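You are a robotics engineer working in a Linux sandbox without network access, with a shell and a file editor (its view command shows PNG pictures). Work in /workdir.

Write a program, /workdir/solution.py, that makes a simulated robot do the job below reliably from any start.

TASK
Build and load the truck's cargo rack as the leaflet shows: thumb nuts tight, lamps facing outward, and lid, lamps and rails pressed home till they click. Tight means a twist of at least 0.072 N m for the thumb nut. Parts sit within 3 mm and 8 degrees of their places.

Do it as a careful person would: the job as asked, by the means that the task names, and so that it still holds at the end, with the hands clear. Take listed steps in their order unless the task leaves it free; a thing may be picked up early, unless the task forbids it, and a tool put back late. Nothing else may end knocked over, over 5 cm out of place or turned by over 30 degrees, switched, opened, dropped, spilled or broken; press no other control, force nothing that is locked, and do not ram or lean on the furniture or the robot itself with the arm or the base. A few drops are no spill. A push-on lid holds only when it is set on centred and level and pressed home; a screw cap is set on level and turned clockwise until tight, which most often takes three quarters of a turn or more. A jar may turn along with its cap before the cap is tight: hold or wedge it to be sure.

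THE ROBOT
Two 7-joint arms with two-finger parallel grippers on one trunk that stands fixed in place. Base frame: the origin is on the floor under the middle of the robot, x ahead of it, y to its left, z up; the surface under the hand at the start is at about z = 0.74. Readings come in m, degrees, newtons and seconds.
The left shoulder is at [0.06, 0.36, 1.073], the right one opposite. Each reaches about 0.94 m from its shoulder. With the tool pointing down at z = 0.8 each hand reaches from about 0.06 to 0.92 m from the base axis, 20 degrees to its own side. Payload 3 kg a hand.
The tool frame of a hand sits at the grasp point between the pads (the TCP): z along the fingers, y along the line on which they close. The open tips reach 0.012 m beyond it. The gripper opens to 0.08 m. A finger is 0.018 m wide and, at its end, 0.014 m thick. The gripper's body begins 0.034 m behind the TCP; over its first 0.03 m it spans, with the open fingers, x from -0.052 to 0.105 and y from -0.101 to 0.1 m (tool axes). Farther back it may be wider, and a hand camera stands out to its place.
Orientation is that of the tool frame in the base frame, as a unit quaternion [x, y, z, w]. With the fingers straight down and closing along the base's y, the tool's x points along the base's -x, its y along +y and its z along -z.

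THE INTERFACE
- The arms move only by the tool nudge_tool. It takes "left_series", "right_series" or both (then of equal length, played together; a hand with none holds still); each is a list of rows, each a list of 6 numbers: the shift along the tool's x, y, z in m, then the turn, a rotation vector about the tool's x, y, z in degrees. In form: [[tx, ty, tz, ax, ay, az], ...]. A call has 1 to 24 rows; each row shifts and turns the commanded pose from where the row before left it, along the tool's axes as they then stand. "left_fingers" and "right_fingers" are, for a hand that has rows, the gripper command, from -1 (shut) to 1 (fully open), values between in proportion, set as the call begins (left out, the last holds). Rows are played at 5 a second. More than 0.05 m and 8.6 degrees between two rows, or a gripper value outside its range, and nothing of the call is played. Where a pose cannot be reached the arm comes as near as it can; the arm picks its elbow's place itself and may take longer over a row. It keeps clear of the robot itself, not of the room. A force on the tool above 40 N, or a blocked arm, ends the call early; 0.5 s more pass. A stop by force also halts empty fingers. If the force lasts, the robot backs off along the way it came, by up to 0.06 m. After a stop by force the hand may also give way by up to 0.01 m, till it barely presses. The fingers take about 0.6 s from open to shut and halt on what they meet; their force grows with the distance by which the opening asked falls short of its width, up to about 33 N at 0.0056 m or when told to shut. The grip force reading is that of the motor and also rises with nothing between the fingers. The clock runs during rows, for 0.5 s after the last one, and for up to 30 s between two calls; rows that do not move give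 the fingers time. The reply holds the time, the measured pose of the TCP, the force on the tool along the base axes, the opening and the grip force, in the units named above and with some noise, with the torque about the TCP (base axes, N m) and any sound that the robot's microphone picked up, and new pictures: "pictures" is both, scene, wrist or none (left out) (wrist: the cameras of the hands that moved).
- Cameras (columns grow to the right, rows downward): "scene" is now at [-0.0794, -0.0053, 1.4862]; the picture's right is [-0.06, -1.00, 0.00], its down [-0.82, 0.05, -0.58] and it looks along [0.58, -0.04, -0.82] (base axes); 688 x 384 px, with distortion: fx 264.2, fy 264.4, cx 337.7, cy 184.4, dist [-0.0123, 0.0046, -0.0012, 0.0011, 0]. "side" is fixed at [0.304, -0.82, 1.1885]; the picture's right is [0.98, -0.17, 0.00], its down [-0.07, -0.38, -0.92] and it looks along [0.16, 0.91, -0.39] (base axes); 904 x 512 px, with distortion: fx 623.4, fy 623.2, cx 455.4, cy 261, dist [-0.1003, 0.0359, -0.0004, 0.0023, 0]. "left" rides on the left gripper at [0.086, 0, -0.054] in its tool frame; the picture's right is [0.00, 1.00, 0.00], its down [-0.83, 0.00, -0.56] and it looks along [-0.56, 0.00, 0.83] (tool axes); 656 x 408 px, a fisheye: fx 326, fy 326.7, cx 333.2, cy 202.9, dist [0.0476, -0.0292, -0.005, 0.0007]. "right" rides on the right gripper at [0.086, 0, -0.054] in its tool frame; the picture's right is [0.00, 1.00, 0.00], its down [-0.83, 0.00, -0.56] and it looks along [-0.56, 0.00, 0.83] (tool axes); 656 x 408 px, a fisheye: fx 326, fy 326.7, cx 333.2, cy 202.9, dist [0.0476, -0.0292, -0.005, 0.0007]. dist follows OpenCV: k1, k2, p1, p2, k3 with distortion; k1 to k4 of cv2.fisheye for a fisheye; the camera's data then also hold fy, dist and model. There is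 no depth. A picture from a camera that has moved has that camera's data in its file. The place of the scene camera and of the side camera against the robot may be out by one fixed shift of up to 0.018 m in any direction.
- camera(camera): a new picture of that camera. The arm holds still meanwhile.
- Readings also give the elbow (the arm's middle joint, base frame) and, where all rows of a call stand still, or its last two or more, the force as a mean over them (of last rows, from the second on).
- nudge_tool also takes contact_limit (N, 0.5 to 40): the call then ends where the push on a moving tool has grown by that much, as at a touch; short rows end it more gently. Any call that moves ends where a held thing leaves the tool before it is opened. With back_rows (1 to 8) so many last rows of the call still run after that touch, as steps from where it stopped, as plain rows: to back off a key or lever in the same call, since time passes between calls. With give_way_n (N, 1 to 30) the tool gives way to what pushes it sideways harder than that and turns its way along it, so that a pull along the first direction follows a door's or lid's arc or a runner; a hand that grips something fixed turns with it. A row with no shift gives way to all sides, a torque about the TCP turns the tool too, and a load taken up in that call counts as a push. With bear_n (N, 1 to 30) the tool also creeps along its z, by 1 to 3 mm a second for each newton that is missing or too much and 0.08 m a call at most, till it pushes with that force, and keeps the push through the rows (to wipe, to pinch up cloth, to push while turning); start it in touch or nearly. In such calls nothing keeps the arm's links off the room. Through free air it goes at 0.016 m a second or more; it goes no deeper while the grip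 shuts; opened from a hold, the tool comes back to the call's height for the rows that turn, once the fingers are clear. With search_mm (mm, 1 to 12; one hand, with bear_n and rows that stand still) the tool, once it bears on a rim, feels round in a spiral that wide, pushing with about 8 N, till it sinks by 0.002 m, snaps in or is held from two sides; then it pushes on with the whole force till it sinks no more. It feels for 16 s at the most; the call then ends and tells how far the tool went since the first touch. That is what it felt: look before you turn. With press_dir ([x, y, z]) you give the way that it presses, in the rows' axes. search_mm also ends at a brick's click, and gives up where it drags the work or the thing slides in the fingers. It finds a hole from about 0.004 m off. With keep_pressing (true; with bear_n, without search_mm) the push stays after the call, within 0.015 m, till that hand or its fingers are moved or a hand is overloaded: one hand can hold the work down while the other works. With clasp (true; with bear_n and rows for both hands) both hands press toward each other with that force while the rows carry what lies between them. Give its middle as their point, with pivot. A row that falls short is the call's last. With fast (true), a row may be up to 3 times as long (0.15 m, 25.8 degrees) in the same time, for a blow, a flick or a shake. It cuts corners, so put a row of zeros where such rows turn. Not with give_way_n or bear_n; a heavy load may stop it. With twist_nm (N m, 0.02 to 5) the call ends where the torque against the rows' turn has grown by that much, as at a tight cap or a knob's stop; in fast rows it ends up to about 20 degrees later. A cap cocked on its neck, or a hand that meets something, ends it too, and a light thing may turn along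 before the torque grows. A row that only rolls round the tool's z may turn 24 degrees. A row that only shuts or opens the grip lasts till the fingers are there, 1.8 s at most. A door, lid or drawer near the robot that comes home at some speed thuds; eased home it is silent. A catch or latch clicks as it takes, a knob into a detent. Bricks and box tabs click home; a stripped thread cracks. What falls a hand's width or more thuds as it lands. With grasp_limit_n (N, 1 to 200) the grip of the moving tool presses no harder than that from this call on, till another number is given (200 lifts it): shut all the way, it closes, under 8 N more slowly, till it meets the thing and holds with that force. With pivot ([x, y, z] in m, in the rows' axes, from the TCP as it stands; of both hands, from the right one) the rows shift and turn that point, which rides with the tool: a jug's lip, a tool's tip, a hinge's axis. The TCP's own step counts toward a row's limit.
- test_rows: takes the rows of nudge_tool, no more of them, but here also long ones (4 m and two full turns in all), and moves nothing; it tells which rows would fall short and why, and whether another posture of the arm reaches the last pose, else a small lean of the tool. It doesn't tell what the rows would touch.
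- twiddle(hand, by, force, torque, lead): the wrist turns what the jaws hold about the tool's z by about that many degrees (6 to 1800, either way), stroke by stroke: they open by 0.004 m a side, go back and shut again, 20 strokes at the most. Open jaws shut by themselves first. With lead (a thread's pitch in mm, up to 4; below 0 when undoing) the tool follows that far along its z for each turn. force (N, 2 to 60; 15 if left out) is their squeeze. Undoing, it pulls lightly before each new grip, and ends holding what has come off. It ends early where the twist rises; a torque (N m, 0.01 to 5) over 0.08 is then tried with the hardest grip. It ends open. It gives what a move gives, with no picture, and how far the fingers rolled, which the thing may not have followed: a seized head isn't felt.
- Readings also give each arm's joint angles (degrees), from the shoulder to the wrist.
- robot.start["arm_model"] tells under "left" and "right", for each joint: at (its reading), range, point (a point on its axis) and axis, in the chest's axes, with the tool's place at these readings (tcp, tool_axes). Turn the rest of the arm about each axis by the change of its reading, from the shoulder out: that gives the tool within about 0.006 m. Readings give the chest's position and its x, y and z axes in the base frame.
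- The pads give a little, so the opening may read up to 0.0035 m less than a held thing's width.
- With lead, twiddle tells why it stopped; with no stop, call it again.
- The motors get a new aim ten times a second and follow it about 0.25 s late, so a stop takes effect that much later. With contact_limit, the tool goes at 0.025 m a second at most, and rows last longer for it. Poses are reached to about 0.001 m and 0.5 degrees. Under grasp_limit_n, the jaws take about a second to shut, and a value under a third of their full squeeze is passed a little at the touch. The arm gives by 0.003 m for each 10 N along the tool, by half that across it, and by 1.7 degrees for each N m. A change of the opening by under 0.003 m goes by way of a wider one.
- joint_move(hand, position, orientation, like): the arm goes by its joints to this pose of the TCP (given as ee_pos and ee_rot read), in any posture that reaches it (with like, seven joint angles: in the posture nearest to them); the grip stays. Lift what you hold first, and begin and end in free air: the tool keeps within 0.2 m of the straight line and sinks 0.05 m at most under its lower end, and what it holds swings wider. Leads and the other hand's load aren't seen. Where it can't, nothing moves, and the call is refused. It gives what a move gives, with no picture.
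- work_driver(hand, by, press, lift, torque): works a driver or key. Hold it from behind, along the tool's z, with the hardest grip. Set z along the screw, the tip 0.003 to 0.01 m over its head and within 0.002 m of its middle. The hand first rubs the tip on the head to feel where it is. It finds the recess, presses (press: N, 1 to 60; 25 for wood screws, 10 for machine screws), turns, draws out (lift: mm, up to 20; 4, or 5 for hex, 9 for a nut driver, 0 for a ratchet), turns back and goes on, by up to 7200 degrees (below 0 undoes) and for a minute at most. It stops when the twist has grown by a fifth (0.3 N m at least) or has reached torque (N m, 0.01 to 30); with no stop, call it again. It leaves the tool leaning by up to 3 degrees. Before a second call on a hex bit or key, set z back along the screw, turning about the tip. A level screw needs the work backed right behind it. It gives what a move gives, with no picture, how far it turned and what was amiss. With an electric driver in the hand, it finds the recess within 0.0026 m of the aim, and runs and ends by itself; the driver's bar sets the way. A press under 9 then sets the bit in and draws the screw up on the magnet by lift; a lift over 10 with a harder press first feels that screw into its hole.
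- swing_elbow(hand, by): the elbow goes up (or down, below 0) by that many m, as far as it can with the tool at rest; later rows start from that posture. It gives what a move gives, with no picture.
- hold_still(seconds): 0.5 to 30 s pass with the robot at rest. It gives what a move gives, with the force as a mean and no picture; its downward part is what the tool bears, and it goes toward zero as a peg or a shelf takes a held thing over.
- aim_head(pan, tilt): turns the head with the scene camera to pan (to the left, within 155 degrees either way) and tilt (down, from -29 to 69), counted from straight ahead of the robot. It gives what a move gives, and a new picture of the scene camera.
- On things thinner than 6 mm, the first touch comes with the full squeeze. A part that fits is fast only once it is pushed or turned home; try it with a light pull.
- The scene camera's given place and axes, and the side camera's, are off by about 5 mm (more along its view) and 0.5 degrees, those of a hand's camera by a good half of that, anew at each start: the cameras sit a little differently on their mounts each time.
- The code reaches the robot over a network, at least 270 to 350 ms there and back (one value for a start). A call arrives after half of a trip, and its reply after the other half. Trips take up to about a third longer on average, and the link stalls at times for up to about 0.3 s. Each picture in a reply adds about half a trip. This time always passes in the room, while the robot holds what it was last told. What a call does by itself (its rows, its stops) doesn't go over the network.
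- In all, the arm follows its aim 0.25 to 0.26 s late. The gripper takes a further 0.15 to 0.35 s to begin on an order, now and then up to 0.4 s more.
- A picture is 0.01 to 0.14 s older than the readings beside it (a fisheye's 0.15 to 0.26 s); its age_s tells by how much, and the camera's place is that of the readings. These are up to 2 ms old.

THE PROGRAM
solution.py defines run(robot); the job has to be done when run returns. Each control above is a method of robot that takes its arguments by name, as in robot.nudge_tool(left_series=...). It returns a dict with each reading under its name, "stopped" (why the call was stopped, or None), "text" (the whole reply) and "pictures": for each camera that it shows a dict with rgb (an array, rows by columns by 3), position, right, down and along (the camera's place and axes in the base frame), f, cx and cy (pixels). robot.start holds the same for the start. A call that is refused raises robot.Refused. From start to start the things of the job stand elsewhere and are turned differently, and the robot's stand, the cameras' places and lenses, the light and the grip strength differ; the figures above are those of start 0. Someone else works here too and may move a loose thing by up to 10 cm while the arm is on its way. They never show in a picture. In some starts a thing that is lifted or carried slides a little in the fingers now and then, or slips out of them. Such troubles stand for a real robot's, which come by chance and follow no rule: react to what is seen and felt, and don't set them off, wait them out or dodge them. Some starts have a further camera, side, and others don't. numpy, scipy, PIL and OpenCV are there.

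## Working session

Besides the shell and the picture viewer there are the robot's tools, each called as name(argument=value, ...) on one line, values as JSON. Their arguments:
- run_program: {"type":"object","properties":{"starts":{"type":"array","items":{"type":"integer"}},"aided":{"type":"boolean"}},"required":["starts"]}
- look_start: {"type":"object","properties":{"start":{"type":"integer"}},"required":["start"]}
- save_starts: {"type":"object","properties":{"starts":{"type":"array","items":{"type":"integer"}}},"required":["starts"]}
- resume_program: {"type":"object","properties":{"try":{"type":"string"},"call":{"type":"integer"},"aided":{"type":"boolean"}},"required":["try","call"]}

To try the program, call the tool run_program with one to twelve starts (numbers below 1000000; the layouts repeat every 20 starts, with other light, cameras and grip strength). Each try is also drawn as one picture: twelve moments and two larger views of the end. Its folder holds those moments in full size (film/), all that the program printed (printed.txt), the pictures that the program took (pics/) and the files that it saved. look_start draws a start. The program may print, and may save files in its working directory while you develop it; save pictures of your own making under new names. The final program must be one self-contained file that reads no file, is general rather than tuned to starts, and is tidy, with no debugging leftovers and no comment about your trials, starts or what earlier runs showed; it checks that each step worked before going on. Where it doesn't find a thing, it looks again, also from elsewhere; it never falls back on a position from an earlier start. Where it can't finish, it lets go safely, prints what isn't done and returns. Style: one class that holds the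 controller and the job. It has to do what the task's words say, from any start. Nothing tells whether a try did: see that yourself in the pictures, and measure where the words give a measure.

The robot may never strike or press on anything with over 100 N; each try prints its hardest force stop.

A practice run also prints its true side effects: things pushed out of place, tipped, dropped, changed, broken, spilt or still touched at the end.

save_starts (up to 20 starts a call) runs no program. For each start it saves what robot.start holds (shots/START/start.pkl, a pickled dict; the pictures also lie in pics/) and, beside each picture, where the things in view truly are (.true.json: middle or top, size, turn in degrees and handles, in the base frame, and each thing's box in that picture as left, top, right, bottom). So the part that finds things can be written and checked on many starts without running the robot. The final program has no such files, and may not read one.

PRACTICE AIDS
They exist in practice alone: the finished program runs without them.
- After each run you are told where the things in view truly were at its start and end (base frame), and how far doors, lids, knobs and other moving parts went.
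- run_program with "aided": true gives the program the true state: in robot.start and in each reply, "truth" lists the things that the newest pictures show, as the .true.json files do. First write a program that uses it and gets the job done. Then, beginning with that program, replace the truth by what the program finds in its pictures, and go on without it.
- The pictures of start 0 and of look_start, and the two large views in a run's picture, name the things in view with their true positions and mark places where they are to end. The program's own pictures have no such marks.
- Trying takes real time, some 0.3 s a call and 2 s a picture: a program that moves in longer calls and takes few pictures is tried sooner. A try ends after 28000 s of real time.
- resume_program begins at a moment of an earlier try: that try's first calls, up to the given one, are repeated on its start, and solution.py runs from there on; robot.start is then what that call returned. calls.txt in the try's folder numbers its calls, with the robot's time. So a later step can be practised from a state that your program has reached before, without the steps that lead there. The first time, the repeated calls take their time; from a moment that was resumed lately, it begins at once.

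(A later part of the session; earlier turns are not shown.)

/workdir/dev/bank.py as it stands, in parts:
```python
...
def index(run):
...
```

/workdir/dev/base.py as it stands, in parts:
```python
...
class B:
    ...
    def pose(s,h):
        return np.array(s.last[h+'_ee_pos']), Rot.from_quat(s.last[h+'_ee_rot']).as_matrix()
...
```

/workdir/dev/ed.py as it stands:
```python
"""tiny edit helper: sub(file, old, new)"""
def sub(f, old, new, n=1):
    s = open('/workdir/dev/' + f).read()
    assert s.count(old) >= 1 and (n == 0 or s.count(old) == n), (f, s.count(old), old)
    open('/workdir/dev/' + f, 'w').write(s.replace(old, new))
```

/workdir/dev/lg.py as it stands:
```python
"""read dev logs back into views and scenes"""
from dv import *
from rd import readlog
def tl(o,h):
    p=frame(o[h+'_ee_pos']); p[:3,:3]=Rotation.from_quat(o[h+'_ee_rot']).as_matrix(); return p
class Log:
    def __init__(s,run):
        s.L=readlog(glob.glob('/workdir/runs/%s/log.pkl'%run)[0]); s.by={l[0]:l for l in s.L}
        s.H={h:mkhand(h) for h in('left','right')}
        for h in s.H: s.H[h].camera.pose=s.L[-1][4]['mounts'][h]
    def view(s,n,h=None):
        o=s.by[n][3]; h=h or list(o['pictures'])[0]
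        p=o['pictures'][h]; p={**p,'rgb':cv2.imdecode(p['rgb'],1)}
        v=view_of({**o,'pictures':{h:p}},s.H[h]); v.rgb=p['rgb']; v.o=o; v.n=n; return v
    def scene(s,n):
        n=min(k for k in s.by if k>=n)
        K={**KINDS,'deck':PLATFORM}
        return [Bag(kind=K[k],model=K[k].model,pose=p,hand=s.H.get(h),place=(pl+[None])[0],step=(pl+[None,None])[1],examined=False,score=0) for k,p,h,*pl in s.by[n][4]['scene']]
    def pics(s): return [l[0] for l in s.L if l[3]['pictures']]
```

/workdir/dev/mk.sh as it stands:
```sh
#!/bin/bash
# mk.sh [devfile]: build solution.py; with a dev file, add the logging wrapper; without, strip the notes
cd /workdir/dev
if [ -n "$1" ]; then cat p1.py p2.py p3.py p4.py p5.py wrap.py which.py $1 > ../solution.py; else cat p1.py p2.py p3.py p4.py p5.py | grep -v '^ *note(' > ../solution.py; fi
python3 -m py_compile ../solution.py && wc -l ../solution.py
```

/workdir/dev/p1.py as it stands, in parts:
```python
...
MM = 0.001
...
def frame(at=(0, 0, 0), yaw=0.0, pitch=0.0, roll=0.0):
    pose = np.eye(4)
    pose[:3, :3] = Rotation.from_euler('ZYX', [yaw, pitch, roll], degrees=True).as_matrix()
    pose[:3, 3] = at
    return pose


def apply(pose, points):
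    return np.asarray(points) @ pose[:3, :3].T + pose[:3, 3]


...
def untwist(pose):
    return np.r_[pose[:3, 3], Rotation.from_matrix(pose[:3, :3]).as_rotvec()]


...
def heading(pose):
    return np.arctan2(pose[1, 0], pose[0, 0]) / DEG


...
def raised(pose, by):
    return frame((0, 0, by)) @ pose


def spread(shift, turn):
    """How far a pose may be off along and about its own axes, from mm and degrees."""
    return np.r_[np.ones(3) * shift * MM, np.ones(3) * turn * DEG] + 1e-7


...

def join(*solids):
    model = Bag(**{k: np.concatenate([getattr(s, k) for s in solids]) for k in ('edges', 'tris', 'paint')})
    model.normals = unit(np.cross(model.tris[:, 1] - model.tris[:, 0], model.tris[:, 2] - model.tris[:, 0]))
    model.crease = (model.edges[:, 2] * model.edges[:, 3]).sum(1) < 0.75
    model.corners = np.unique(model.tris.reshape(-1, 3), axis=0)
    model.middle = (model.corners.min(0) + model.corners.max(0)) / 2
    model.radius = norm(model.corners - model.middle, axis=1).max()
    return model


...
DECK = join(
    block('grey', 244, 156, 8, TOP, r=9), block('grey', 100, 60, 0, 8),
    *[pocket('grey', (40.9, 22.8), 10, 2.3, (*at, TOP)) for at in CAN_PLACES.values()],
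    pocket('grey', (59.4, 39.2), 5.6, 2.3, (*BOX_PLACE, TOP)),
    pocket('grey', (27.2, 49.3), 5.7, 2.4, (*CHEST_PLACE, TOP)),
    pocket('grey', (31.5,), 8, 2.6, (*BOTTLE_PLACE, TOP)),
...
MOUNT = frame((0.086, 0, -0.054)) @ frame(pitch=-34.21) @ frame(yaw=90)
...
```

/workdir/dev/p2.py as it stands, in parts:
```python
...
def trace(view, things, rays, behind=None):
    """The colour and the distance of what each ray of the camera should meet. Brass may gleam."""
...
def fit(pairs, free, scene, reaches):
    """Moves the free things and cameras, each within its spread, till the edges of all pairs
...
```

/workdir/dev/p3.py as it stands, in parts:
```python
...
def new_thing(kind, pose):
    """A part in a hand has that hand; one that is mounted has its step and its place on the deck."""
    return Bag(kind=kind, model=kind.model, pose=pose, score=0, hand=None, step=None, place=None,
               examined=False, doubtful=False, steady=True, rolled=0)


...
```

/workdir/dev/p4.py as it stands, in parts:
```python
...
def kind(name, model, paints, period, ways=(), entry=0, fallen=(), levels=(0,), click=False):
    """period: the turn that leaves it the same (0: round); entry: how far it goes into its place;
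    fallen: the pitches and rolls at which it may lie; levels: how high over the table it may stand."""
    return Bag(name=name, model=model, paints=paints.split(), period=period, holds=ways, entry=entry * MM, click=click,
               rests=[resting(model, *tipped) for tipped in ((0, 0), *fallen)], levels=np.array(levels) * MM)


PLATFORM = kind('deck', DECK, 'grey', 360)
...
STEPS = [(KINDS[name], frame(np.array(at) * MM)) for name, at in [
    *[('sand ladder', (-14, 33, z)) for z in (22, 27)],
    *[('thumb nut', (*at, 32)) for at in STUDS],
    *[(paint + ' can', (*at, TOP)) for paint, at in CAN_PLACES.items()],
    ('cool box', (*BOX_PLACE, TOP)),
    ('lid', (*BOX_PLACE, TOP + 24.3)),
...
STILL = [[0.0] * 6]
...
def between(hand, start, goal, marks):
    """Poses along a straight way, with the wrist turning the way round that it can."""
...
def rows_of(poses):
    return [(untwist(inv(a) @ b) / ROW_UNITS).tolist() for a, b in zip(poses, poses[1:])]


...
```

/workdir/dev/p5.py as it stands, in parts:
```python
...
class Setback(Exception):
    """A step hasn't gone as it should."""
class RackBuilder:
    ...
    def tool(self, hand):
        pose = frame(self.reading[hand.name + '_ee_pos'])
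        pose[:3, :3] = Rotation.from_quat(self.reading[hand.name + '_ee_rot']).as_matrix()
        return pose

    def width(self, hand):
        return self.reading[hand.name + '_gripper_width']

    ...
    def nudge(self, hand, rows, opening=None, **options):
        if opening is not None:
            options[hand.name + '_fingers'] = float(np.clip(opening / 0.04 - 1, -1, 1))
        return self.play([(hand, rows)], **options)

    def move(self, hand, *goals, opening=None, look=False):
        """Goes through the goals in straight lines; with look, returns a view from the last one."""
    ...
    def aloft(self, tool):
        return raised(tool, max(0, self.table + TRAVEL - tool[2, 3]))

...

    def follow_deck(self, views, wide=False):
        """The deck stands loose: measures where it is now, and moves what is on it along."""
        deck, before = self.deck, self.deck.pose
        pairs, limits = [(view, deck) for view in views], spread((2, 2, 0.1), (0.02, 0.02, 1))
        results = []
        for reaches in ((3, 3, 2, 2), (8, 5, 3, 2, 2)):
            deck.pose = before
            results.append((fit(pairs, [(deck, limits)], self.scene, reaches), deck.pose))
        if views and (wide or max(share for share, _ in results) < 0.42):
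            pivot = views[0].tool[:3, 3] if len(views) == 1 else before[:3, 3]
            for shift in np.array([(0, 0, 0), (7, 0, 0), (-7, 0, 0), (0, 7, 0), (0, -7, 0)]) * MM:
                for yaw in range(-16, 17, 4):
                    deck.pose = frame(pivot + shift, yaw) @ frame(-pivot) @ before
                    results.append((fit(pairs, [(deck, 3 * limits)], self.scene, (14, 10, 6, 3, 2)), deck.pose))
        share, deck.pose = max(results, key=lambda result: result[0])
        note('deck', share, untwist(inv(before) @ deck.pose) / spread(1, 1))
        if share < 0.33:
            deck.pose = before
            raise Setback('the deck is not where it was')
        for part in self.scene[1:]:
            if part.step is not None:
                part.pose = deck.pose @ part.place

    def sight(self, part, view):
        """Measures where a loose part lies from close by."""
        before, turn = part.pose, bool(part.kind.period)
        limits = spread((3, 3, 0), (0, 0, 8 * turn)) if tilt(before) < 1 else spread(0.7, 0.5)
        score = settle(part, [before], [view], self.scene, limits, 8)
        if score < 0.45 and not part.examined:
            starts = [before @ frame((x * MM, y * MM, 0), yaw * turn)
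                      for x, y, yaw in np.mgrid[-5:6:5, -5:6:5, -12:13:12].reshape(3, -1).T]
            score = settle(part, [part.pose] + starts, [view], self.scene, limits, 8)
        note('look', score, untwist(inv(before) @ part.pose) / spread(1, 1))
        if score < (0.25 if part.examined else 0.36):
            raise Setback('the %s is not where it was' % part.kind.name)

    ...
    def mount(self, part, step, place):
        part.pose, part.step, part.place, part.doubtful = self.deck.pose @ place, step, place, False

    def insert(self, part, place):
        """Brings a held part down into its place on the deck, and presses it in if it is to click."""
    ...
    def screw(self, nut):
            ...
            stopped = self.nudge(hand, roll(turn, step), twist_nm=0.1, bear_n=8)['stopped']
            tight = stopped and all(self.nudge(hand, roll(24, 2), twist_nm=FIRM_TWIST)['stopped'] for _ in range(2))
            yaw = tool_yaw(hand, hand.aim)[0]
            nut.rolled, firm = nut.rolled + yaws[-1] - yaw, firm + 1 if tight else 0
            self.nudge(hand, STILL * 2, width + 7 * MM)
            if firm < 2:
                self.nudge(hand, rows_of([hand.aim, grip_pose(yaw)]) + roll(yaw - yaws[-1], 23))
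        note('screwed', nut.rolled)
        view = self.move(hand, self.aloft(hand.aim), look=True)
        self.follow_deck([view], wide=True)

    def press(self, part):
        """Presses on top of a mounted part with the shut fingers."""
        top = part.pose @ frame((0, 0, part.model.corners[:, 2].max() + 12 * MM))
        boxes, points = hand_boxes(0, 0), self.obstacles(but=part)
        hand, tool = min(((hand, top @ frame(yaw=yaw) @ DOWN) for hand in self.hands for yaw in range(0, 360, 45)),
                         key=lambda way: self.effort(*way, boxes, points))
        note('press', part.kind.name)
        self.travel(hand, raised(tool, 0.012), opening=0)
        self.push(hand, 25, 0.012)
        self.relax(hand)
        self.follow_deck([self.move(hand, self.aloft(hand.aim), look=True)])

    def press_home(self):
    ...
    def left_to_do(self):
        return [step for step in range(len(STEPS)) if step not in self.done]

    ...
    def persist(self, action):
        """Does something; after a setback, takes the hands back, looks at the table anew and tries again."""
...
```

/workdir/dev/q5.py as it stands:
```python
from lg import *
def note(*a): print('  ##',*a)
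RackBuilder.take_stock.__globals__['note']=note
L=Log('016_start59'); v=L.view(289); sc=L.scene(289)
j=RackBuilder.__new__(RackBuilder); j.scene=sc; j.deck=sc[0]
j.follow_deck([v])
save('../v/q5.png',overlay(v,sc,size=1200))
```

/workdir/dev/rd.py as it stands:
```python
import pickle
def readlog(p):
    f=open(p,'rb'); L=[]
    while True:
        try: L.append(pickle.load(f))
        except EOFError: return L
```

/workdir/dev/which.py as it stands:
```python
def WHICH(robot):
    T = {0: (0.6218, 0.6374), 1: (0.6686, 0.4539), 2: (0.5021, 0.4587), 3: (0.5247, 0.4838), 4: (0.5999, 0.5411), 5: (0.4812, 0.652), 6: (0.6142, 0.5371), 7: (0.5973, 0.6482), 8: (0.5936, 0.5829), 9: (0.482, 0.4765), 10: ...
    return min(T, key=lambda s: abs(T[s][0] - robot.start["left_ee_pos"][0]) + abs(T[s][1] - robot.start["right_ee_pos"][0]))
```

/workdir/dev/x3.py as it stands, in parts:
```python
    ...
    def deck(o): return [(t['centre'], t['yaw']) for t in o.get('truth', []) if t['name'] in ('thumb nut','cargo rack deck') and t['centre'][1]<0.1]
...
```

View /workdir/v/q5.png

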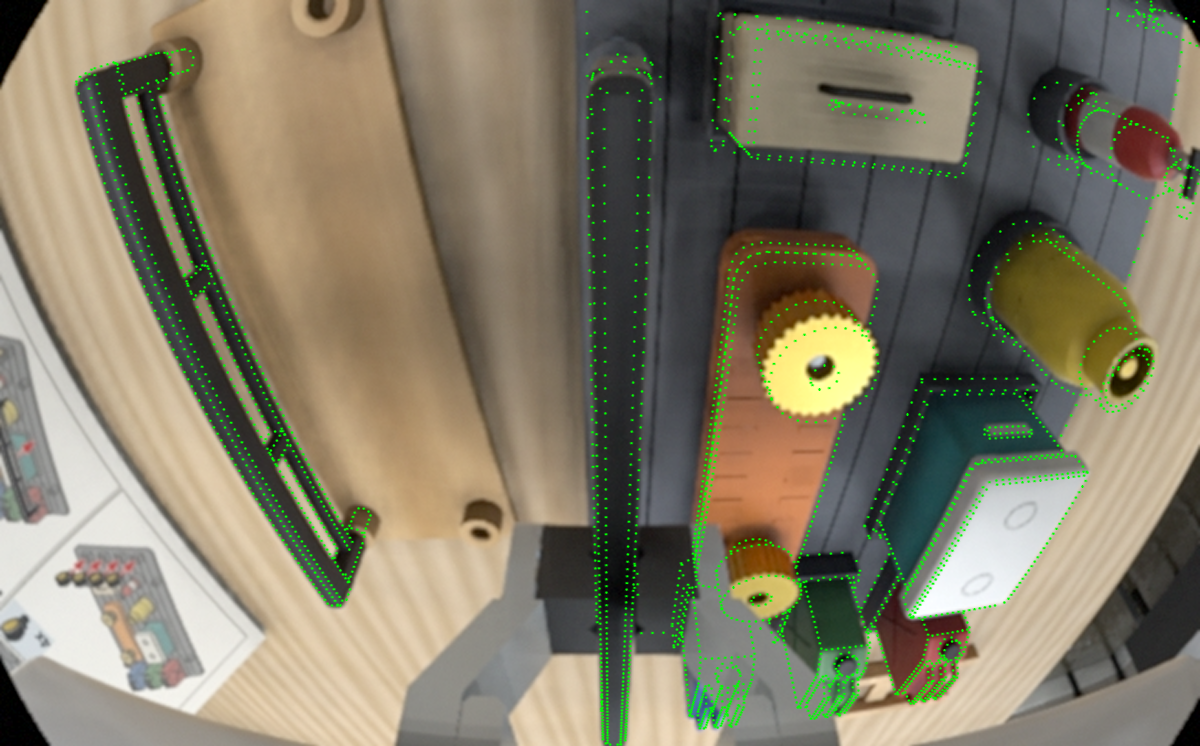

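```bash
cd /workdir/dev; cat > q6.py <<'E'
from lg import *
L=Log('016_start59')
for n in (283,285,289,294):
    while not L.by[n][3]['pictures']: n-=1
    o=L.by[n][3]; h=list(o['pictures'])[0]; p=o['pictures'][h]; v=L.view(n)
    print(n,{k:p[k] for k in p if k not in('rgb',)},o[h+'_ee_pos'],o[h+'_ee_rot'])
    print(untwist(inv(tl(o,h))@v.tool)/spread(1,1), (np.array(p['position'])-apply(v.tool,MOUNT[:3,3]))*1000)
    sc=L.scene(289); d=sc[0]; b=d.pose
    if n!=289: sc=[t for t in sc if not t.hand]
    for re in((2,),(3,3,2,2),(8,5,3,2,2)):
        d.pose=b; s=fit([(v,d)],[(d,spread((2,2,0.1),(0.02,0.02,1)))],sc,re); print('   ',round(s,3),untwist(inv(b)@d.pose)/spread(1,1))
E
python3 q6.py
```

```text
282 {'position': array([ 0.44, -0.06,  0.92]), 'right': array([ 0.12,  0.99, -0.  ]), 'down': array([ 0.82, -0.1 ,  0.56]), 'along': array([ 0.56, -0.07, -0.83]), 'f': 326.0, 'cx': 333.2, 'cy': 202.9, 'fy': 326.7, 'dist': array([ 0.05, -0.03, -0.01,  0.  ]), 'model': 'fisheye', 'age_s': 0.182} [0.5283, -0.0687, 0.8645] [0.062, 0.998, 0.001, -0.001]
[ 0.   -0.    0.    0.16  0.    0.04] [-0.29  0.67 -0.59]
    0.551 [ 0.    0.01 -0.01 -0.01 -0.   -0.  ]
    0.554 [-0.    0.01 -0.01 -0.01 -0.   -0.  ]
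    0.553 [-0.01  0.   -0.01 -0.01 -0.    0.  ]
285 {'position': array([ 0.71, -0.08,  0.92]), 'right': array([-1.,  0., -0.]), 'down': array([0.  , 0.83, 0.56]), 'along': array([ 0.  ,  0.56, -0.83]), 'f': 326.0, 'cx': 333.2, 'cy': 202.9, 'fy': 326.7, 'dist': array([ 0.05, -0.03, -0.01,  0.  ]), 'model': 'fisheye', 'age_s': 0.188} [0.7111, 0.0106, 0.864] [-0.707, 0.708, -0.001, 0.0]
[0.   0.   0.   0.   0.11 0.05] [-0.33 -0.19 -0.59]
    0.343 [-0.31 -0.18  0.05 -0.    0.   -0.03]
    0.438 [-0.5  -0.25  0.08 -0.    0.   -0.02]
    0.435 [-0.5  -0.23  0.07 -0.    0.   -0.03]
289 {'position': array([ 0.65, -0.05,  0.87]), 'right': array([-0.99,  0.11,  0.  ]), 'down': array([0.1 , 0.82, 0.56]), 'along': array([ 0.06,  0.56, -0.83]), 'f': 326.0, 'cx': 333.2, 'cy': 202.9, 'fy': 326.7, 'dist': array([ 0.05, -0.03, -0.01,  0.  ]), 'model': 'fisheye', 'age_s': 0.198} [0.6621, 0.0326, 0.8179] [-0.666, 0.746, 0.002, 0.0]
[ 0.    0.    0.   -0.04  0.24  0.06] [-0.19 -0.12 -0.83]
    0.287 [-0.21 -0.18  0.14 -0.    0.   -0.01]
    0.36 [-0.49 -0.36  0.17 -0.    0.   -0.01]
    0.362 [-0.53 -0.48  0.14 -0.    0.   -0.05]
294 {'position': array([ 0.65, -0.05,  0.86]), 'right': array([-0.99,  0.12,  0.01]), 'down': array([0.11, 0.82, 0.56]), 'along': array([ 0.06,  0.56, -0.83]), 'f': 326.0, 'cx': 333.2, 'cy': 202.9, 'fy': 326.7, 'dist': array([ 0.05, -0.03, -0.01,  0.  ]), 'model': 'fisheye', 'age_s': 0.177} [0.6563, 0.0339, 0.8074] [-0.663, 0.748, 0.005, -0.001]
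[ 0.   -0.    0.   -0.03  0.16  0.06] [-0.16  0.16 -0.59]
    0.282 [-0.24 -0.15  0.15 -0.    0.    0.01]
    0.377 [-0.42 -0.31  0.18 -0.    0.   -0.01]
    0.38 [-0.44 -0.32  0.18 -0.    0.   -0.01]
```

```bash
cd /workdir/dev; cat > e9.py <<'E'
from ed import sub
sub('p1.py','''def join(*solids):''','''def placed(solid, pose):
    return Bag(edges=solid.edges @ pose[:3, :3].T + np.outer([1, 1, 0, 0], pose[:3, 3]),
               tris=apply(pose, solid.tris), paint=solid.paint)


def join(*solids):''')
E
python3 e9.py; cat > q7.py <<'E'
from lg import *
import re
lim=spread((2,2,0.1),(0.02,0.02,1))
for name in sys.argv[1:]:
    L=Log(name); lines=open('/workdir/runs/%s/trace.txt'%name).read().split('\n'); R=[]; T=[0,0]
    for i,l in enumerate(lines):
        if l.startswith('      ## deck') and 'picture=wrist' in lines[i-1] and 'left=' in lines[i-1] or l.startswith('      ## deck') and 'picture=wrist' in lines[i-1]:
            n=int(lines[i-1].split()[0]); v=L.view(n); sc=L.scene(n+1); d=sc[0]; b=d.pose
            load=[t for t in sc if t.step is not None]
            if len(load)<4: continue
            t0=time.time(); s1=fit([(v,d)],[(d,lim)],sc,(8,5,3,2,2)); p1=d.pose; T[0]+=time.time()-t0
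            t0=time.time(); rack=new_thing(PLATFORM,b); rack.model=join(DECK,*[placed(t.model,t.place) for t in load])
            s2=fit([(v,rack)],[(rack,lim)],[t for t in sc[1:] if t.step is None],(8,5,3,2,2)); T[1]+=time.time()-t0
            R.append(np.r_[n,s1,s2,p1[:2,3]*1000,heading(p1),rack.pose[:2,3]*1000,heading(rack.pose),(untwist(inv(p1)@rack.pose)/spread(1,1))[[0,1,2,5]]])
    R=np.array(R); R=R[R[:,0]>160]
    print(name,'time',np.array(T)/len(R),'share',R[:,1:3].mean(0),R[:,1:3].min(0),'med jump',np.median(abs(np.diff(R[:,3:9],axis=0)),0),'mean diff',R[:,9:].mean(0),'max',abs(R[:,9:]).max(0))
    if '59' in name: print(R[-9:])
E
python3 q7.py 016_start59 016_start46 016_start51 & python3 q7.py 016_start50 016_start56 016_start58; wait
```

```text
016_start50 time [0.4  0.51] share [0.55 0.52] [0. 0.] med jump [0.22 0.24 0.07 0.21 0.21 0.06] mean diff [-0.01  0.    0.04 -0.02] max [0.35 0.44 0.18 0.34]
016_start56 time [0.48 0.57] share [0.53 0.52] [0.44 0.4 ] med jump [0.22 0.2  0.08 0.24 0.2  0.09] mean diff [-0.08  0.08  0.03 -0.04] max [0.39 0.31 0.15 0.16]
016_start58 time [0.46 0.58] share [0.5  0.51] [0.36 0.41] med jump [0.14 0.23 0.06 0.16 0.14 0.06] mean diff [0.01 0.01 0.05 0.01] max [0.34 0.24 0.16 0.1 ]
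016_start59 time [0.46 0.59] share [0.51 0.49] [0.36 0.33] med jump [0.24 0.26 0.06 0.22 0.22 0.06] mean diff [-0.03  0.11  0.03 -0.04] max [0.91 1.02 0.31 0.28]
[[278.     0.44   0.49 592.19  35.84 -96.52 592.16  35.69 -96.42   0.16  -0.02   0.08   0.1 ]
 [282.     0.55   0.55 591.72  35.34 -96.5  591.78  35.25 -96.52   0.08   0.07   0.05  -0.03]
 [289.     0.36   0.33 589.88  37.77 -96.76 590.78  36.74 -96.75   0.91   1.02   0.31   0.  ]
 [306.     0.43   0.57 592.58  35.65 -96.58 592.38  36.01 -96.65  -0.33  -0.24   0.01  -0.07]
 [317.     0.39   0.43 591.54  35.66 -96.59 591.53  35.59 -96.51   0.07  -0.     0.05   0.08]
 [322.     0.47   0.49 591.88  35.29 -96.58 591.84  35.23 -96.54   0.06  -0.03   0.02   0.04]
 [330.     0.5    0.48 591.94  35.5  -96.6  592.14  35.61 -96.59  -0.12   0.18   0.03   0.01]
 [334.     0.51   0.54 591.34  35.4  -96.52 591.51  35.55 -96.55  -0.17   0.15   0.06  -0.03]
 [337.     0.47   0.51 591.68  35.38 -96.46 591.43  35.46 -96.49  -0.06  -0.26   0.04  -0.03]]
016_start46 time [0.5  0.59] share [0.59 0.55] [0.5  0.47] med jump [0.18 0.13 0.05 0.12 0.15 0.06] mean diff [-0.06 -0.04  0.01 -0.02] max [0.25 0.28 0.19 0.1 ]
016_start51 time [0.44 0.53] share [0.54 0.52] [0.42 0.42] med jump [0.32 0.25 0.08 0.33 0.22 0.08] mean diff [-0.1  -0.03  0.03 -0.02] max [0.36 0.13 0.13 0.16]
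```

```bash
cd /workdir/dev; cat > e9.py <<'E'
s=open('p5.py').read(); a=s.index("    def follow_deck(self"); b=s.index("    def sight(self")
s=s[:a]+'''    def follow_deck(self, views, wide=False):
        """The deck stands loose: measures where it is now, and moves what is on it along."""
        before, load = self.deck.pose, [t for t in self.scene if t.step is not None]
        rack = new_thing(PLATFORM, before)
        rack.model = join(DECK, *[placed(part.model, part.place) for part in load])

        def fitted(start, slack, reaches):
            rack.pose = start
            return fit([(view, rack) for view in views], [(rack, slack * spread((2, 2, 0.1), (0.02, 0.02, 1)))],
                       [t for t in self.scene[1:] if t.step is None], reaches), rack.pose

        results = [fitted(before, 1, reaches) for reaches in ((3, 3, 2, 2), (8, 5, 3, 2, 2))]
        if views and (wide or max(share for share, _ in results) < 0.38):
            pivot = views[0].tool[:3, 3] if len(views) == 1 else before[:3, 3]
            results += [fitted(frame(pivot + shift, yaw) @ frame(-pivot) @ before, 3, (14, 10, 6, 3, 2))
                        for shift in np.array([(0, 0, 0), (7, 0, 0), (-7, 0, 0), (0, 7, 0), (0, -7, 0)]) * MM
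                        for yaw in range(-16, 17, 4)]
        share, pose = max(results, key=lambda result: result[0])
        note('deck', share, untwist(inv(before) @ pose) / spread(1, 1))
        if share < 0.33:
            raise Setback('the deck is not where it was')
        self.deck.pose = pose
        for part in load:
            part.pose = pose @ part.place

'''+s[b:]
open('p5.py','w').write(s)
from ed import sub
sub('p5.py',"""        view = self.move(hand, self.aloft(hand.aim), look=True)
        self.follow_deck([view], wide=True)
""","""        self.follow_deck([self.move(hand, self.aloft(hand.aim), look=True)])
""")
sub('p5.py',"follow_deck(self, views, wide=False)","follow_deck(self, views)")
sub('p5.py',"if views and (wide or max(share for share, _ in results) < 0.38):","if views and max(share for share, _ in results) < 0.42:")
E
python3 e9.py; sed -i 's/^save.*//' q5.py; time python3 q5.py
```

```text
  ## deck 0.4549374525809121 [-0.76 -0.27  0.12 -0.    0.    0.06]
real	0m0.889s
user	0m1.452s
sys	0m0.132s
```

```bash
cd /workdir/dev; cat > x6.py <<'E'
SALT = 0
def DEV(job, robot):
    """practice harness: lets every third part fall once on its way"""
    k = WHICH(robot); rng = np.random.default_rng(k + 100 * SALT)
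    todo = set(DROPS(k)); insert = job.insert
    def dropping(part, place):
        step = job.left_to_do()[0]
        if step not in todo: return insert(part, place)
        todo.discard(step); hand = part.hand
        goal = raised(job.deck.pose @ place @ inv(part.pose), part.kind.entry + 0.014)
        up, over = job.aloft(hand.aim), job.aloft(goal); f = rng.uniform(*SPAN)
        a = between(hand, up, over, [np.clip(f, 0, 1)])[0]
        if f < 0: a = raised(a, f * 0.3 * (up[2, 3] - hand.aim[2, 3]) / 0.3)
        if f > 1: a = raised(a, (1 - f) * (over[2, 3] - goal[2, 3]) * 3)
        job.move(hand, *([a] if f < 0 else [up, a] if f <= 1 else [up, over, a]))
        b = between(hand, a, over if f >= 0 else up, [min(1, 0.1 / (norm((over - a)[:3, 3]) + 1e-3))])[0]
        note('DROP', part.kind.name, f, a[:3, 3])
        job.nudge(hand, rows_of(between(hand, a, b, np.linspace(0, 1, 5))), job.width(hand) + 2 * MM, fast=True)
        job.nudge(hand, STILL * 2, 0)
        raise Setback('dropped on purpose')
    job.insert = dropping
    if not SCREW: job.screw = lambda nut: None
    job.persist(job.take_stock)
    for step in range(len(STEPS)):
        if not job.persist(job.advance):
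            note('GIVEUP', STEPS[step][0].name); job.persist(job.withdraw); job.done.add(step)
            if all(t.step != step for t in job.scene):
                ghost = new_thing(STEPS[step][0], np.eye(4)); job.mount(ghost, step, frame((0, 0, -0.2))); job.scene.append(ghost); job.clicks += ghost.kind.click
    job.persist(job.withdraw)
def DROPS(k): return [s for s in range(16) if (s + k) % 3 == 0]
SPAN = (-0.3, 1.15)
SCREW = False
E
./mk.sh x6.py
```

```text
1570 ../solution.py
```

run_program(starts=[20,21,22,23,47,48], aided=true)

```text
start 20: the program ran to its end; ended at 2792 s after 756 calls; force stops 0; side effects: none; picture: runs/017_start20/film.png
truly, at the start (base frame, m): cargo rack deck middle [0.434, 0.036, 0.762], turned -91.0 degrees; sand ladder middle [0.343, 0.259, 0.752], turned -105.0 degrees; sand ladder middle [0.403, 0.243, 0.752], turned -105.0 degrees; red jerry can middle [0.497, 0.267, 0.764], turned 2.0 degrees; green jerry can middle [0.475, 0.199, 0.764], turned -18.0 degrees; blue jerry can middle [0.281, 0.058, 0.764], turned 45.0 degrees; model cool box middle [0.356, -0.293, 0.755], turned -180.0 degrees; model gas bottle middle [0.375, -0.207, 0.763], turned -154.0 degrees; model fire extinguisher middle [0.426, -0.194, 0.763], turned 55.0 degrees; model tool chest middle [0.627, -0.202, 0.751], turned -88.0 degrees; thumb nut middle [0.673, 0.268, 0.748], turned -54.0 degrees; thumb nut middle [0.557, 0.202, 0.748], turned -164.0 degrees; cool box lid middle [0.303, -0.107, 0.747], turned 70.0 degrees; model spot lamp middle [0.318, -0.215, 0.757], turned 44.0 degrees; model spot lamp middle [0.281, -0.008, 0.757], turned -33.0 degrees; model spot lamp middle [0.4, -0.152, 0.757], turned 2.0 degrees
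truly, at the end (base frame, m): cargo rack deck middle [0.43, 0.035, 0.762], turned -92.0 degrees; sand ladder middle [0.318, 0.047, 0.742], turned -97.0 degrees; sand ladder middle [0.464, 0.047, 0.764], turned -92.0 degrees; red jerry can middle [0.396, 0.132, 0.778], turned -91.0 degrees; green jerry can middle [0.434, 0.131, 0.778], turned -92.0 degrees; blue jerry can middle [0.472, 0.13, 0.778], turned -92.0 degrees; model cool box middle [0.414, -0.123, 0.755], turned -143.0 degrees; model gas bottle middle [0.396, 0.006, 0.777], turned -148.0 degrees; model fire extinguisher middle [0.498, -0.125, 0.747], turned 142.0 degrees; model tool chest middle [0.456, -0.035, 0.765], turned -92.0 degrees; thumb nut middle [0.465, 0.084, 0.785], turned -89.0 degrees; thumb nut middle [0.463, 0.012, 0.785], turned 133.0 degrees; cool box lid middle [0.4, 0.068, 0.761], turned 88.0 degrees; model spot lamp middle [0.376, -0.073, 0.771], turned -92.0 degrees; model spot lamp middle [0.478, -0.076, 0.771], turned -92.0 degrees; model spot lamp middle [0.41, -0.074, 0.771], turned -92.0 degrees
Setback: dropped on purpose.
Setback: no hand can take the sand ladder as it lies.
Setback: no hand can take the sand ladder as it lies.
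Setback: no hand can take the sand ladder as it lies.
Setback: no hand can take the sand ladder as it lies.
Setback: no hand can take the sand ladder as it lies.
Setback: dropped on purpose.
Setback: the cool box is not where it was.
Setback: dropped on purpose.
Setback: no cool box is in sight.
Setback: the cool box is not where it was.
Setback: the cool box is not where it was.
Setback: the cool box is not where it was.
Setback: the lid is not in its place.
Setback: stopped in row 14 (left hand): the held thing left the tool; the commanded pose is now the measured one.
Setback: the lid is not in its place.
Setback: the lid is not in its place.
Setback: the lid is not in its place.
Setback: the lid is not in its place.
Setback: dropped on purpose.
Setback: no hand can take the extinguisher as it lies.
Setback: no hand can take the extinguisher as it lies.
Setback: the hand met something above the extinguisher.
Setback: no hand can take the extinguisher as it lies.
Setback: no hand can take the extinguisher as it lies.
Setback: the hand met something above the lamp.
Setback: a move was refused: row 1 steps farther than a row can; nothing moved.

start 21: the program ran to its end; ended at 1535 s after 449 calls; force stops 0; side effects: none; picture: runs/017_start21/film.png
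truly, at the start (base frame, m): cargo rack deck middle [0.453, -0.006, 0.762], turned -92.0 degrees; sand ladder middle [0.287, 0.235, 0.752], turned -97.0 degrees; sand ladder middle [0.348, 0.227, 0.752], turned -97.0 degrees; red jerry can middle [0.533, 0.178, 0.764], turned -171.0 degrees; green jerry can middle [0.611, 0.148, 0.764], turned 92.0 degrees; blue jerry can middle [0.326, 0.108, 0.764], turned 13.0 degrees; model cool box middle [0.328, -0.199, 0.755], turned -85.0 degrees; model gas bottle middle [0.399, -0.228, 0.763], turned -64.0 degrees; model fire extinguisher middle [0.581, -0.179, 0.763], turned 28.0 degrees; model tool chest middle [0.315, -0.117, 0.751], turned -133.0 degrees; thumb nut middle [0.338, -0.059, 0.748], turned -143.0 degrees; thumb nut middle [0.539, 0.274, 0.748], turned 6.0 degrees; cool box lid middle [0.454, -0.284, 0.747], turned -94.0 degrees; model spot lamp middle [0.408, -0.167, 0.757], turned 15.0 degrees; model spot lamp middle [0.551, -0.299, 0.757], turned 140.0 degrees; model spot lamp middle [0.595, -0.121, 0.757], turned 42.0 degrees
truly, at the end (base frame, m): cargo rack deck middle [0.452, -0.006, 0.762], turned -92.0 degrees; sand ladder middle [0.485, 0.006, 0.769], turned -92.0 degrees; sand ladder middle [0.485, 0.006, 0.764], turned -92.0 degrees; red jerry can middle [0.417, 0.09, 0.778], turned -92.0 degrees; green jerry can middle [0.455, 0.089, 0.778], turned -92.0 degrees; blue jerry can middle [0.493, 0.088, 0.778], turned -92.0 degrees; model cool box middle [0.421, 0.026, 0.769], turned -92.0 degrees; model gas bottle middle [0.417, -0.036, 0.777], turned -44.0 degrees; model fire extinguisher middle [0.416, -0.077, 0.777], turned -92.0 degrees; model tool chest middle [0.477, -0.077, 0.765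], turned 88.0 degrees; thumb nut middle [0.486, 0.043, 0.785], turned 164.0 degrees; thumb nut middle [0.484, -0.029, 0.785], turned -29.0 degrees; cool box lid middle [0.421, 0.026, 0.786], turned -92.0 degrees; model spot lamp middle [0.499, -0.117, 0.771], turned -93.0 degrees; model spot lamp middle [0.431, -0.115, 0.771], turned -91.0 degrees; model spot lamp middle [0.397, -0.114, 0.771], turned -92.0 degrees
Setback: dropped on purpose.
Setback: dropped on purpose.
Setback: dropped on purpose.
Setback: dropped on purpose.
Setback: the hand met something above the tool chest.
Setback: dropped on purpose.
Setback: a move was refused: row 1 steps farther than a row can; nothing moved.

start 22: the program ran to its end; ended at 3164 s after 943 calls; force stops 2, the hardest at 40 N; side effects: none; picture: runs/017_start22/film.png
truly, at the start (base frame, m): cargo rack deck middle [0.599, 0.032, 0.762], turned -89.0 degrees; sand ladder middle [0.575, 0.236, 0.752], turned -85.0 degrees; sand ladder middle [0.636, 0.242, 0.752], turned -85.0 degrees; red jerry can middle [0.464, 0.089, 0.764], turned 81.0 degrees; green jerry can middle [0.542, 0.325, 0.764], turned 7.0 degrees; blue jerry can middle [0.481, 0.019, 0.764], turned 139.0 degrees; model cool box middle [0.497, -0.187, 0.755], turned -100.0 degrees; model gas bottle middle [0.497, -0.292, 0.763], turned -9.0 degrees; model fire extinguisher middle [0.738, -0.193, 0.763], turned -167.0 degrees; model tool chest middle [0.787, -0.256, 0.751], turned -11.0 degrees; thumb nut middle [0.509, 0.203, 0.748], turned 42.0 degrees; thumb nut middle [0.733, 0.258, 0.748], turned 77.0 degrees; cool box lid middle [0.47, -0.058, 0.747], turned -145.0 degrees; model spot lamp middle [0.43, 0.012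, 0.757], turned -157.0 degrees; model spot lamp middle [0.753, -0.102, 0.757], turned -77.0 degrees; model spot lamp middle [0.736, -0.29, 0.757], turned 117.0 degrees
truly, at the end (base frame, m): 
Setback: dropped on purpose.
Setback: stopped in row 9 (left hand): the held thing left the tool; the commanded pose is now the measured one.
Setback: the hand met something above the thumb nut.
Setback: the fingers did not get the thumb nut.
Setback: stopped in row 11 (left hand): the held thing left the tool; the commanded pose is now the measured one.
Setback: no hand can take the thumb nut as it lies.
Setback: no hand can take the thumb nut as it lies.
Setback: dropped on purpose.
Setback: dropped on purpose.
Setback: dropped on purpose.
Setback: dropped on purpose.

start 23: the program ran to its end; ended at 2604 s after 670 calls; force stops 0; side effects: none; picture: runs/017_start23/film.png
truly, at the start (base frame, m): cargo rack deck middle [0.451, 0.093, 0.762], turned -90.0 degrees; sand ladder middle [0.371, 0.387, 0.752], turned -95.0 degrees; sand ladder middle [0.433, 0.382, 0.752], turned -95.0 degrees; red jerry can middle [0.595, 0.252, 0.764], turned -177.0 degrees; green jerry can middle [0.562, 0.373, 0.764], turned 6.0 degrees; blue jerry can middle [0.485, 0.32, 0.764], turned -73.0 degrees; model cool box middle [0.335, 0.168, 0.755], turned -98.0 degrees; model gas bottle middle [0.324, -0.201, 0.763], turned 108.0 degrees; model fire extinguisher middle [0.323, 0.252, 0.763], turned 164.0 degrees; model tool chest middle [0.464, -0.188, 0.751], turned 2.0 degrees; thumb nut middle [0.536, 0.265, 0.748], turned 111.0 degrees; thumb nut middle [0.272, 0.223, 0.748], turned 23.0 degrees; cool box lid middle [0.307, 0.062, 0.747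], turned 9.0 degrees; model spot lamp middle [0.329, -0.064, 0.757], turned -67.0 degrees; model spot lamp middle [0.575, -0.176, 0.757], turned 2.0 degrees; model spot lamp middle [0.399, -0.148, 0.757], turned -93.0 degrees
truly, at the end (base frame, m): cargo rack deck middle [0.445, 0.094, 0.762], turned -90.0 degrees; sand ladder middle [0.478, 0.107, 0.769], turned -91.0 degrees; sand ladder middle [0.478, 0.108, 0.764], turned -91.0 degrees; red jerry can middle [0.407, 0.191, 0.778], turned -90.0 degrees; green jerry can middle [0.524, 0.242, 0.748], turned 130.0 degrees; blue jerry can middle [0.483, 0.189, 0.778], turned -90.0 degrees; model cool box middle [0.414, 0.126, 0.769], turned 90.0 degrees; model gas bottle middle [0.411, 0.064, 0.777], turned 123.0 degrees; model fire extinguisher middle [0.412, 0.022, 0.777], turned -91.0 degrees; model tool chest middle [0.472, 0.023, 0.765], turned -91.0 degrees; thumb nut middle [0.552, 0.198, 0.752], turned 97.0 degrees; thumb nut middle [0.478, 0.144, 0.785], turned 57.0 degrees; cool box lid middle [0.414, 0.126, 0.786], turned -90.0 degrees; model spot lamp middle [0.379, -0.074, 0.746], turned -37.0 degrees; model spot lamp middle [0.461, -0.016, 0.771], turned -91.0 degrees; model spot lamp middle [0.427, -0.016, 0.771], turned -93.0 degrees
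Setback: dropped on purpose.
Setback: the hand met something above the thumb nut.
Setback: the hand met something above the thumb nut.
Setback: the hand met something above the thumb nut.
Setback: the hand met something above the thumb nut.
Setback: the hand met something above the thumb nut.
Setback: the hand met something above the thumb nut.
Setback: dropped on purpose.
Setback: stopped in row 4 (left hand): the arm was blocked; the commanded pose is now the measured one.
Setback: stopped in row 13 (left hand): the held thing left the tool; the commanded pose is now the measured one.
Setback: the hand met something above the green can.
Setback: the hand met something above the green can.
Setback: the hand met something above the green can.
Setback: dropped on purpose.
Setback: dropped on purpose.
Setback: dropped on purpose.
Setback: the hand met something above the lamp.
Setback: the hand met something above the lamp.
Setback: the hand met something above the lamp.
Setback: the hand met something above the lamp.
Setback: the hand met something above the lamp.
Setback: the hand met something above the lamp.
Setback: the rail is not where it was.
Setback: the rail is not where it was.

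start 47: the program ran to its end; ended at 2466 s after 630 calls; force stops 0; side effects: none; picture: runs/017_start47/film.png
truly, at the start (base frame, m): cargo rack deck middle [0.588, 0.047, 0.762], turned -89.0 degrees; sand ladder middle [0.482, 0.29, 0.752], turned -100.0 degrees; sand ladder middle [0.543, 0.279, 0.752], turned -100.0 degrees; red jerry can middle [0.721, 0.224, 0.764], turned -56.0 degrees; green jerry can middle [0.551, 0.381, 0.764], turned 24.0 degrees; blue jerry can middle [0.793, 0.371, 0.764], turned -7.0 degrees; model cool box middle [0.45, 0.11, 0.755], turned -37.0 degrees; model gas bottle middle [0.699, -0.233, 0.763], turned 75.0 degrees; model fire extinguisher middle [0.472, -0.078, 0.763], turned 52.0 degrees; model tool chest middle [0.753, -0.107, 0.751], turned 73.0 degrees; thumb nut middle [0.635, 0.258, 0.748], turned 44.0 degrees; thumb nut middle [0.478, 0.2, 0.748], turned -158.0 degrees; cool box lid middle [0.51, -0.142, 0.747], turned -89.0 degrees; model spot lamp middle [0.416, -0.06, 0.757], turned -137.0 degrees; model spot lamp middle [0.621, -0.279, 0.757], turned 148.0 degrees; model spot lamp middle [0.743, -0.159, 0.757], turned 118.0 degrees
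truly, at the end (base frame, m): cargo rack deck middle [0.585, 0.048, 0.762], turned -89.0 degrees; sand ladder middle [0.411, -0.066, 0.742], turned -33.0 degrees; sand ladder middle [0.617, 0.062, 0.764], turned -89.0 degrees; red jerry can middle [0.545, 0.142, 0.778], turned -89.0 degrees; green jerry can middle [0.584, 0.143, 0.778], turned -89.0 degrees; blue jerry can middle [0.621, 0.144, 0.778], turned -89.0 degrees; model cool box middle [0.645, -0.445, 0.015], turned 121.0 degrees; model gas bottle middle [0.552, 0.017, 0.777], turned 103.0 degrees; model fire extinguisher middle [0.553, -0.025, 0.777], turned -88.0 degrees; model tool chest middle [0.615, -0.022, 0.765], turned 91.0 degrees; thumb nut middle [0.617, 0.098, 0.785], turned 45.0 degrees; thumb nut middle [0.618, 0.026, 0.785], turned 176.0 degrees; cool box lid middle [0.553, 0.079, 0.761], turned -89.0 degrees; model spot lamp middle [0.57, -0.062, 0.771], turned -89.0 degrees; model spot lamp middle [0.638, -0.061, 0.771], turned -89.0 degrees; model spot lamp middle [0.721, -0.16, 0.746], turned 60.0 degrees
Setback: dropped on purpose.
Setback: the lamp is not where it was.
Setback: no hand can take the sand ladder as it lies.
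Setback: no hand can take the sand ladder as it lies.
Setback: no hand can take the sand ladder as it lies.
Setback: no hand can take the sand ladder as it lies.
Setback: the fingers did not get the thumb nut.
Setback: dropped on purpose.
Setback: dropped on purpose.
Setback: no cool box is in sight.
Setback: no cool box is in sight.
Setback: no cool box is in sight.
Setback: no cool box is in sight.
Setback: no cool box is in sight.
Setback: dropped on purpose.
Setback: dropped on purpose.
Setback: the hand met something above the lamp.
Setback: the hand met something above the lamp.
Setback: the hand met something above the lamp.
Setback: the hand met something above the lamp.
Setback: the hand met something above the lamp.
Setback: the hand met something above the lamp.

start 48: the program ran to its end; ended at 1309 s after 397 calls; force stops 0; side effects: none; picture: runs/017_start48/film.png
truly, at the start (base frame, m): cargo rack deck middle [0.469, 0.127, 0.762], turned -78.0 degrees; sand ladder middle [0.356, 0.344, 0.752], turned -95.0 degrees; sand ladder middle [0.417, 0.338, 0.752], turned -95.0 degrees; red jerry can middle [0.5, 0.347, 0.764], turned -98.0 degrees; green jerry can middle [0.33, 0.131, 0.764], turned -128.0 degrees; blue jerry can middle [0.549, 0.412, 0.764], turned 167.0 degrees; model cool box middle [0.38, -0.125, 0.755], turned -105.0 degrees; model gas bottle middle [0.45, -0.142, 0.763], turned 39.0 degrees; model fire extinguisher middle [0.661, -0.159, 0.763], turned -35.0 degrees; model tool chest middle [0.506, -0.203, 0.751], turned -70.0 degrees; thumb nut middle [0.5, 0.301, 0.748], turned -90.0 degrees; thumb nut middle [0.641, 0.312, 0.748], turned -114.0 degrees; cool box lid middle [0.669, -0.052, 0.747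], turned -86.0 degrees; model spot lamp middle [0.433, -0.038, 0.757], turned -98.0 degrees; model spot lamp middle [0.59, -0.178, 0.757], turned -73.0 degrees; model spot lamp middle [0.334, 0.046, 0.757], turned -105.0 degrees
truly, at the end (base frame, m): cargo rack deck middle [0.468, 0.126, 0.762], turned -78.0 degrees; sand ladder middle [0.498, 0.146, 0.769], turned -78.0 degrees; sand ladder middle [0.497, 0.146, 0.764], turned -78.0 degrees; red jerry can middle [0.411, 0.212, 0.778], turned -79.0 degrees; green jerry can middle [0.448, 0.219, 0.778], turned -79.0 degrees; blue jerry can middle [0.486, 0.228, 0.778], turned -78.0 degrees; model cool box middle [0.43, 0.151, 0.769], turned -78.0 degrees; model gas bottle middle [0.442, 0.089, 0.777], turned 56.0 degrees; model fire extinguisher middle [0.45, 0.048, 0.777], turned -79.0 degrees; model tool chest middle [0.509, 0.064, 0.765], turned -78.0 degrees; thumb nut middle [0.505, 0.111, 0.785], turned -91.0 degrees; thumb nut middle [0.49, 0.182, 0.783], turned -132.0 degrees; cool box lid middle [0.43, 0.151, 0.786], turned -78.0 degrees; model spot lamp middle [0.54, 0.029, 0.771], turned -78.0 degrees; model spot lamp middle [0.507, 0.022, 0.771], turned -79.0 degrees; model spot lamp middle [0.44, 0.008, 0.771], turned -77.0 degrees
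Setback: dropped on purpose.
Setback: dropped on purpose.
Setback: the hand met something above the green can.
Setback: the hand met something above the green can.
Setback: dropped on purpose.
Setback: dropped on purpose.
Setback: dropped on purpose.
```

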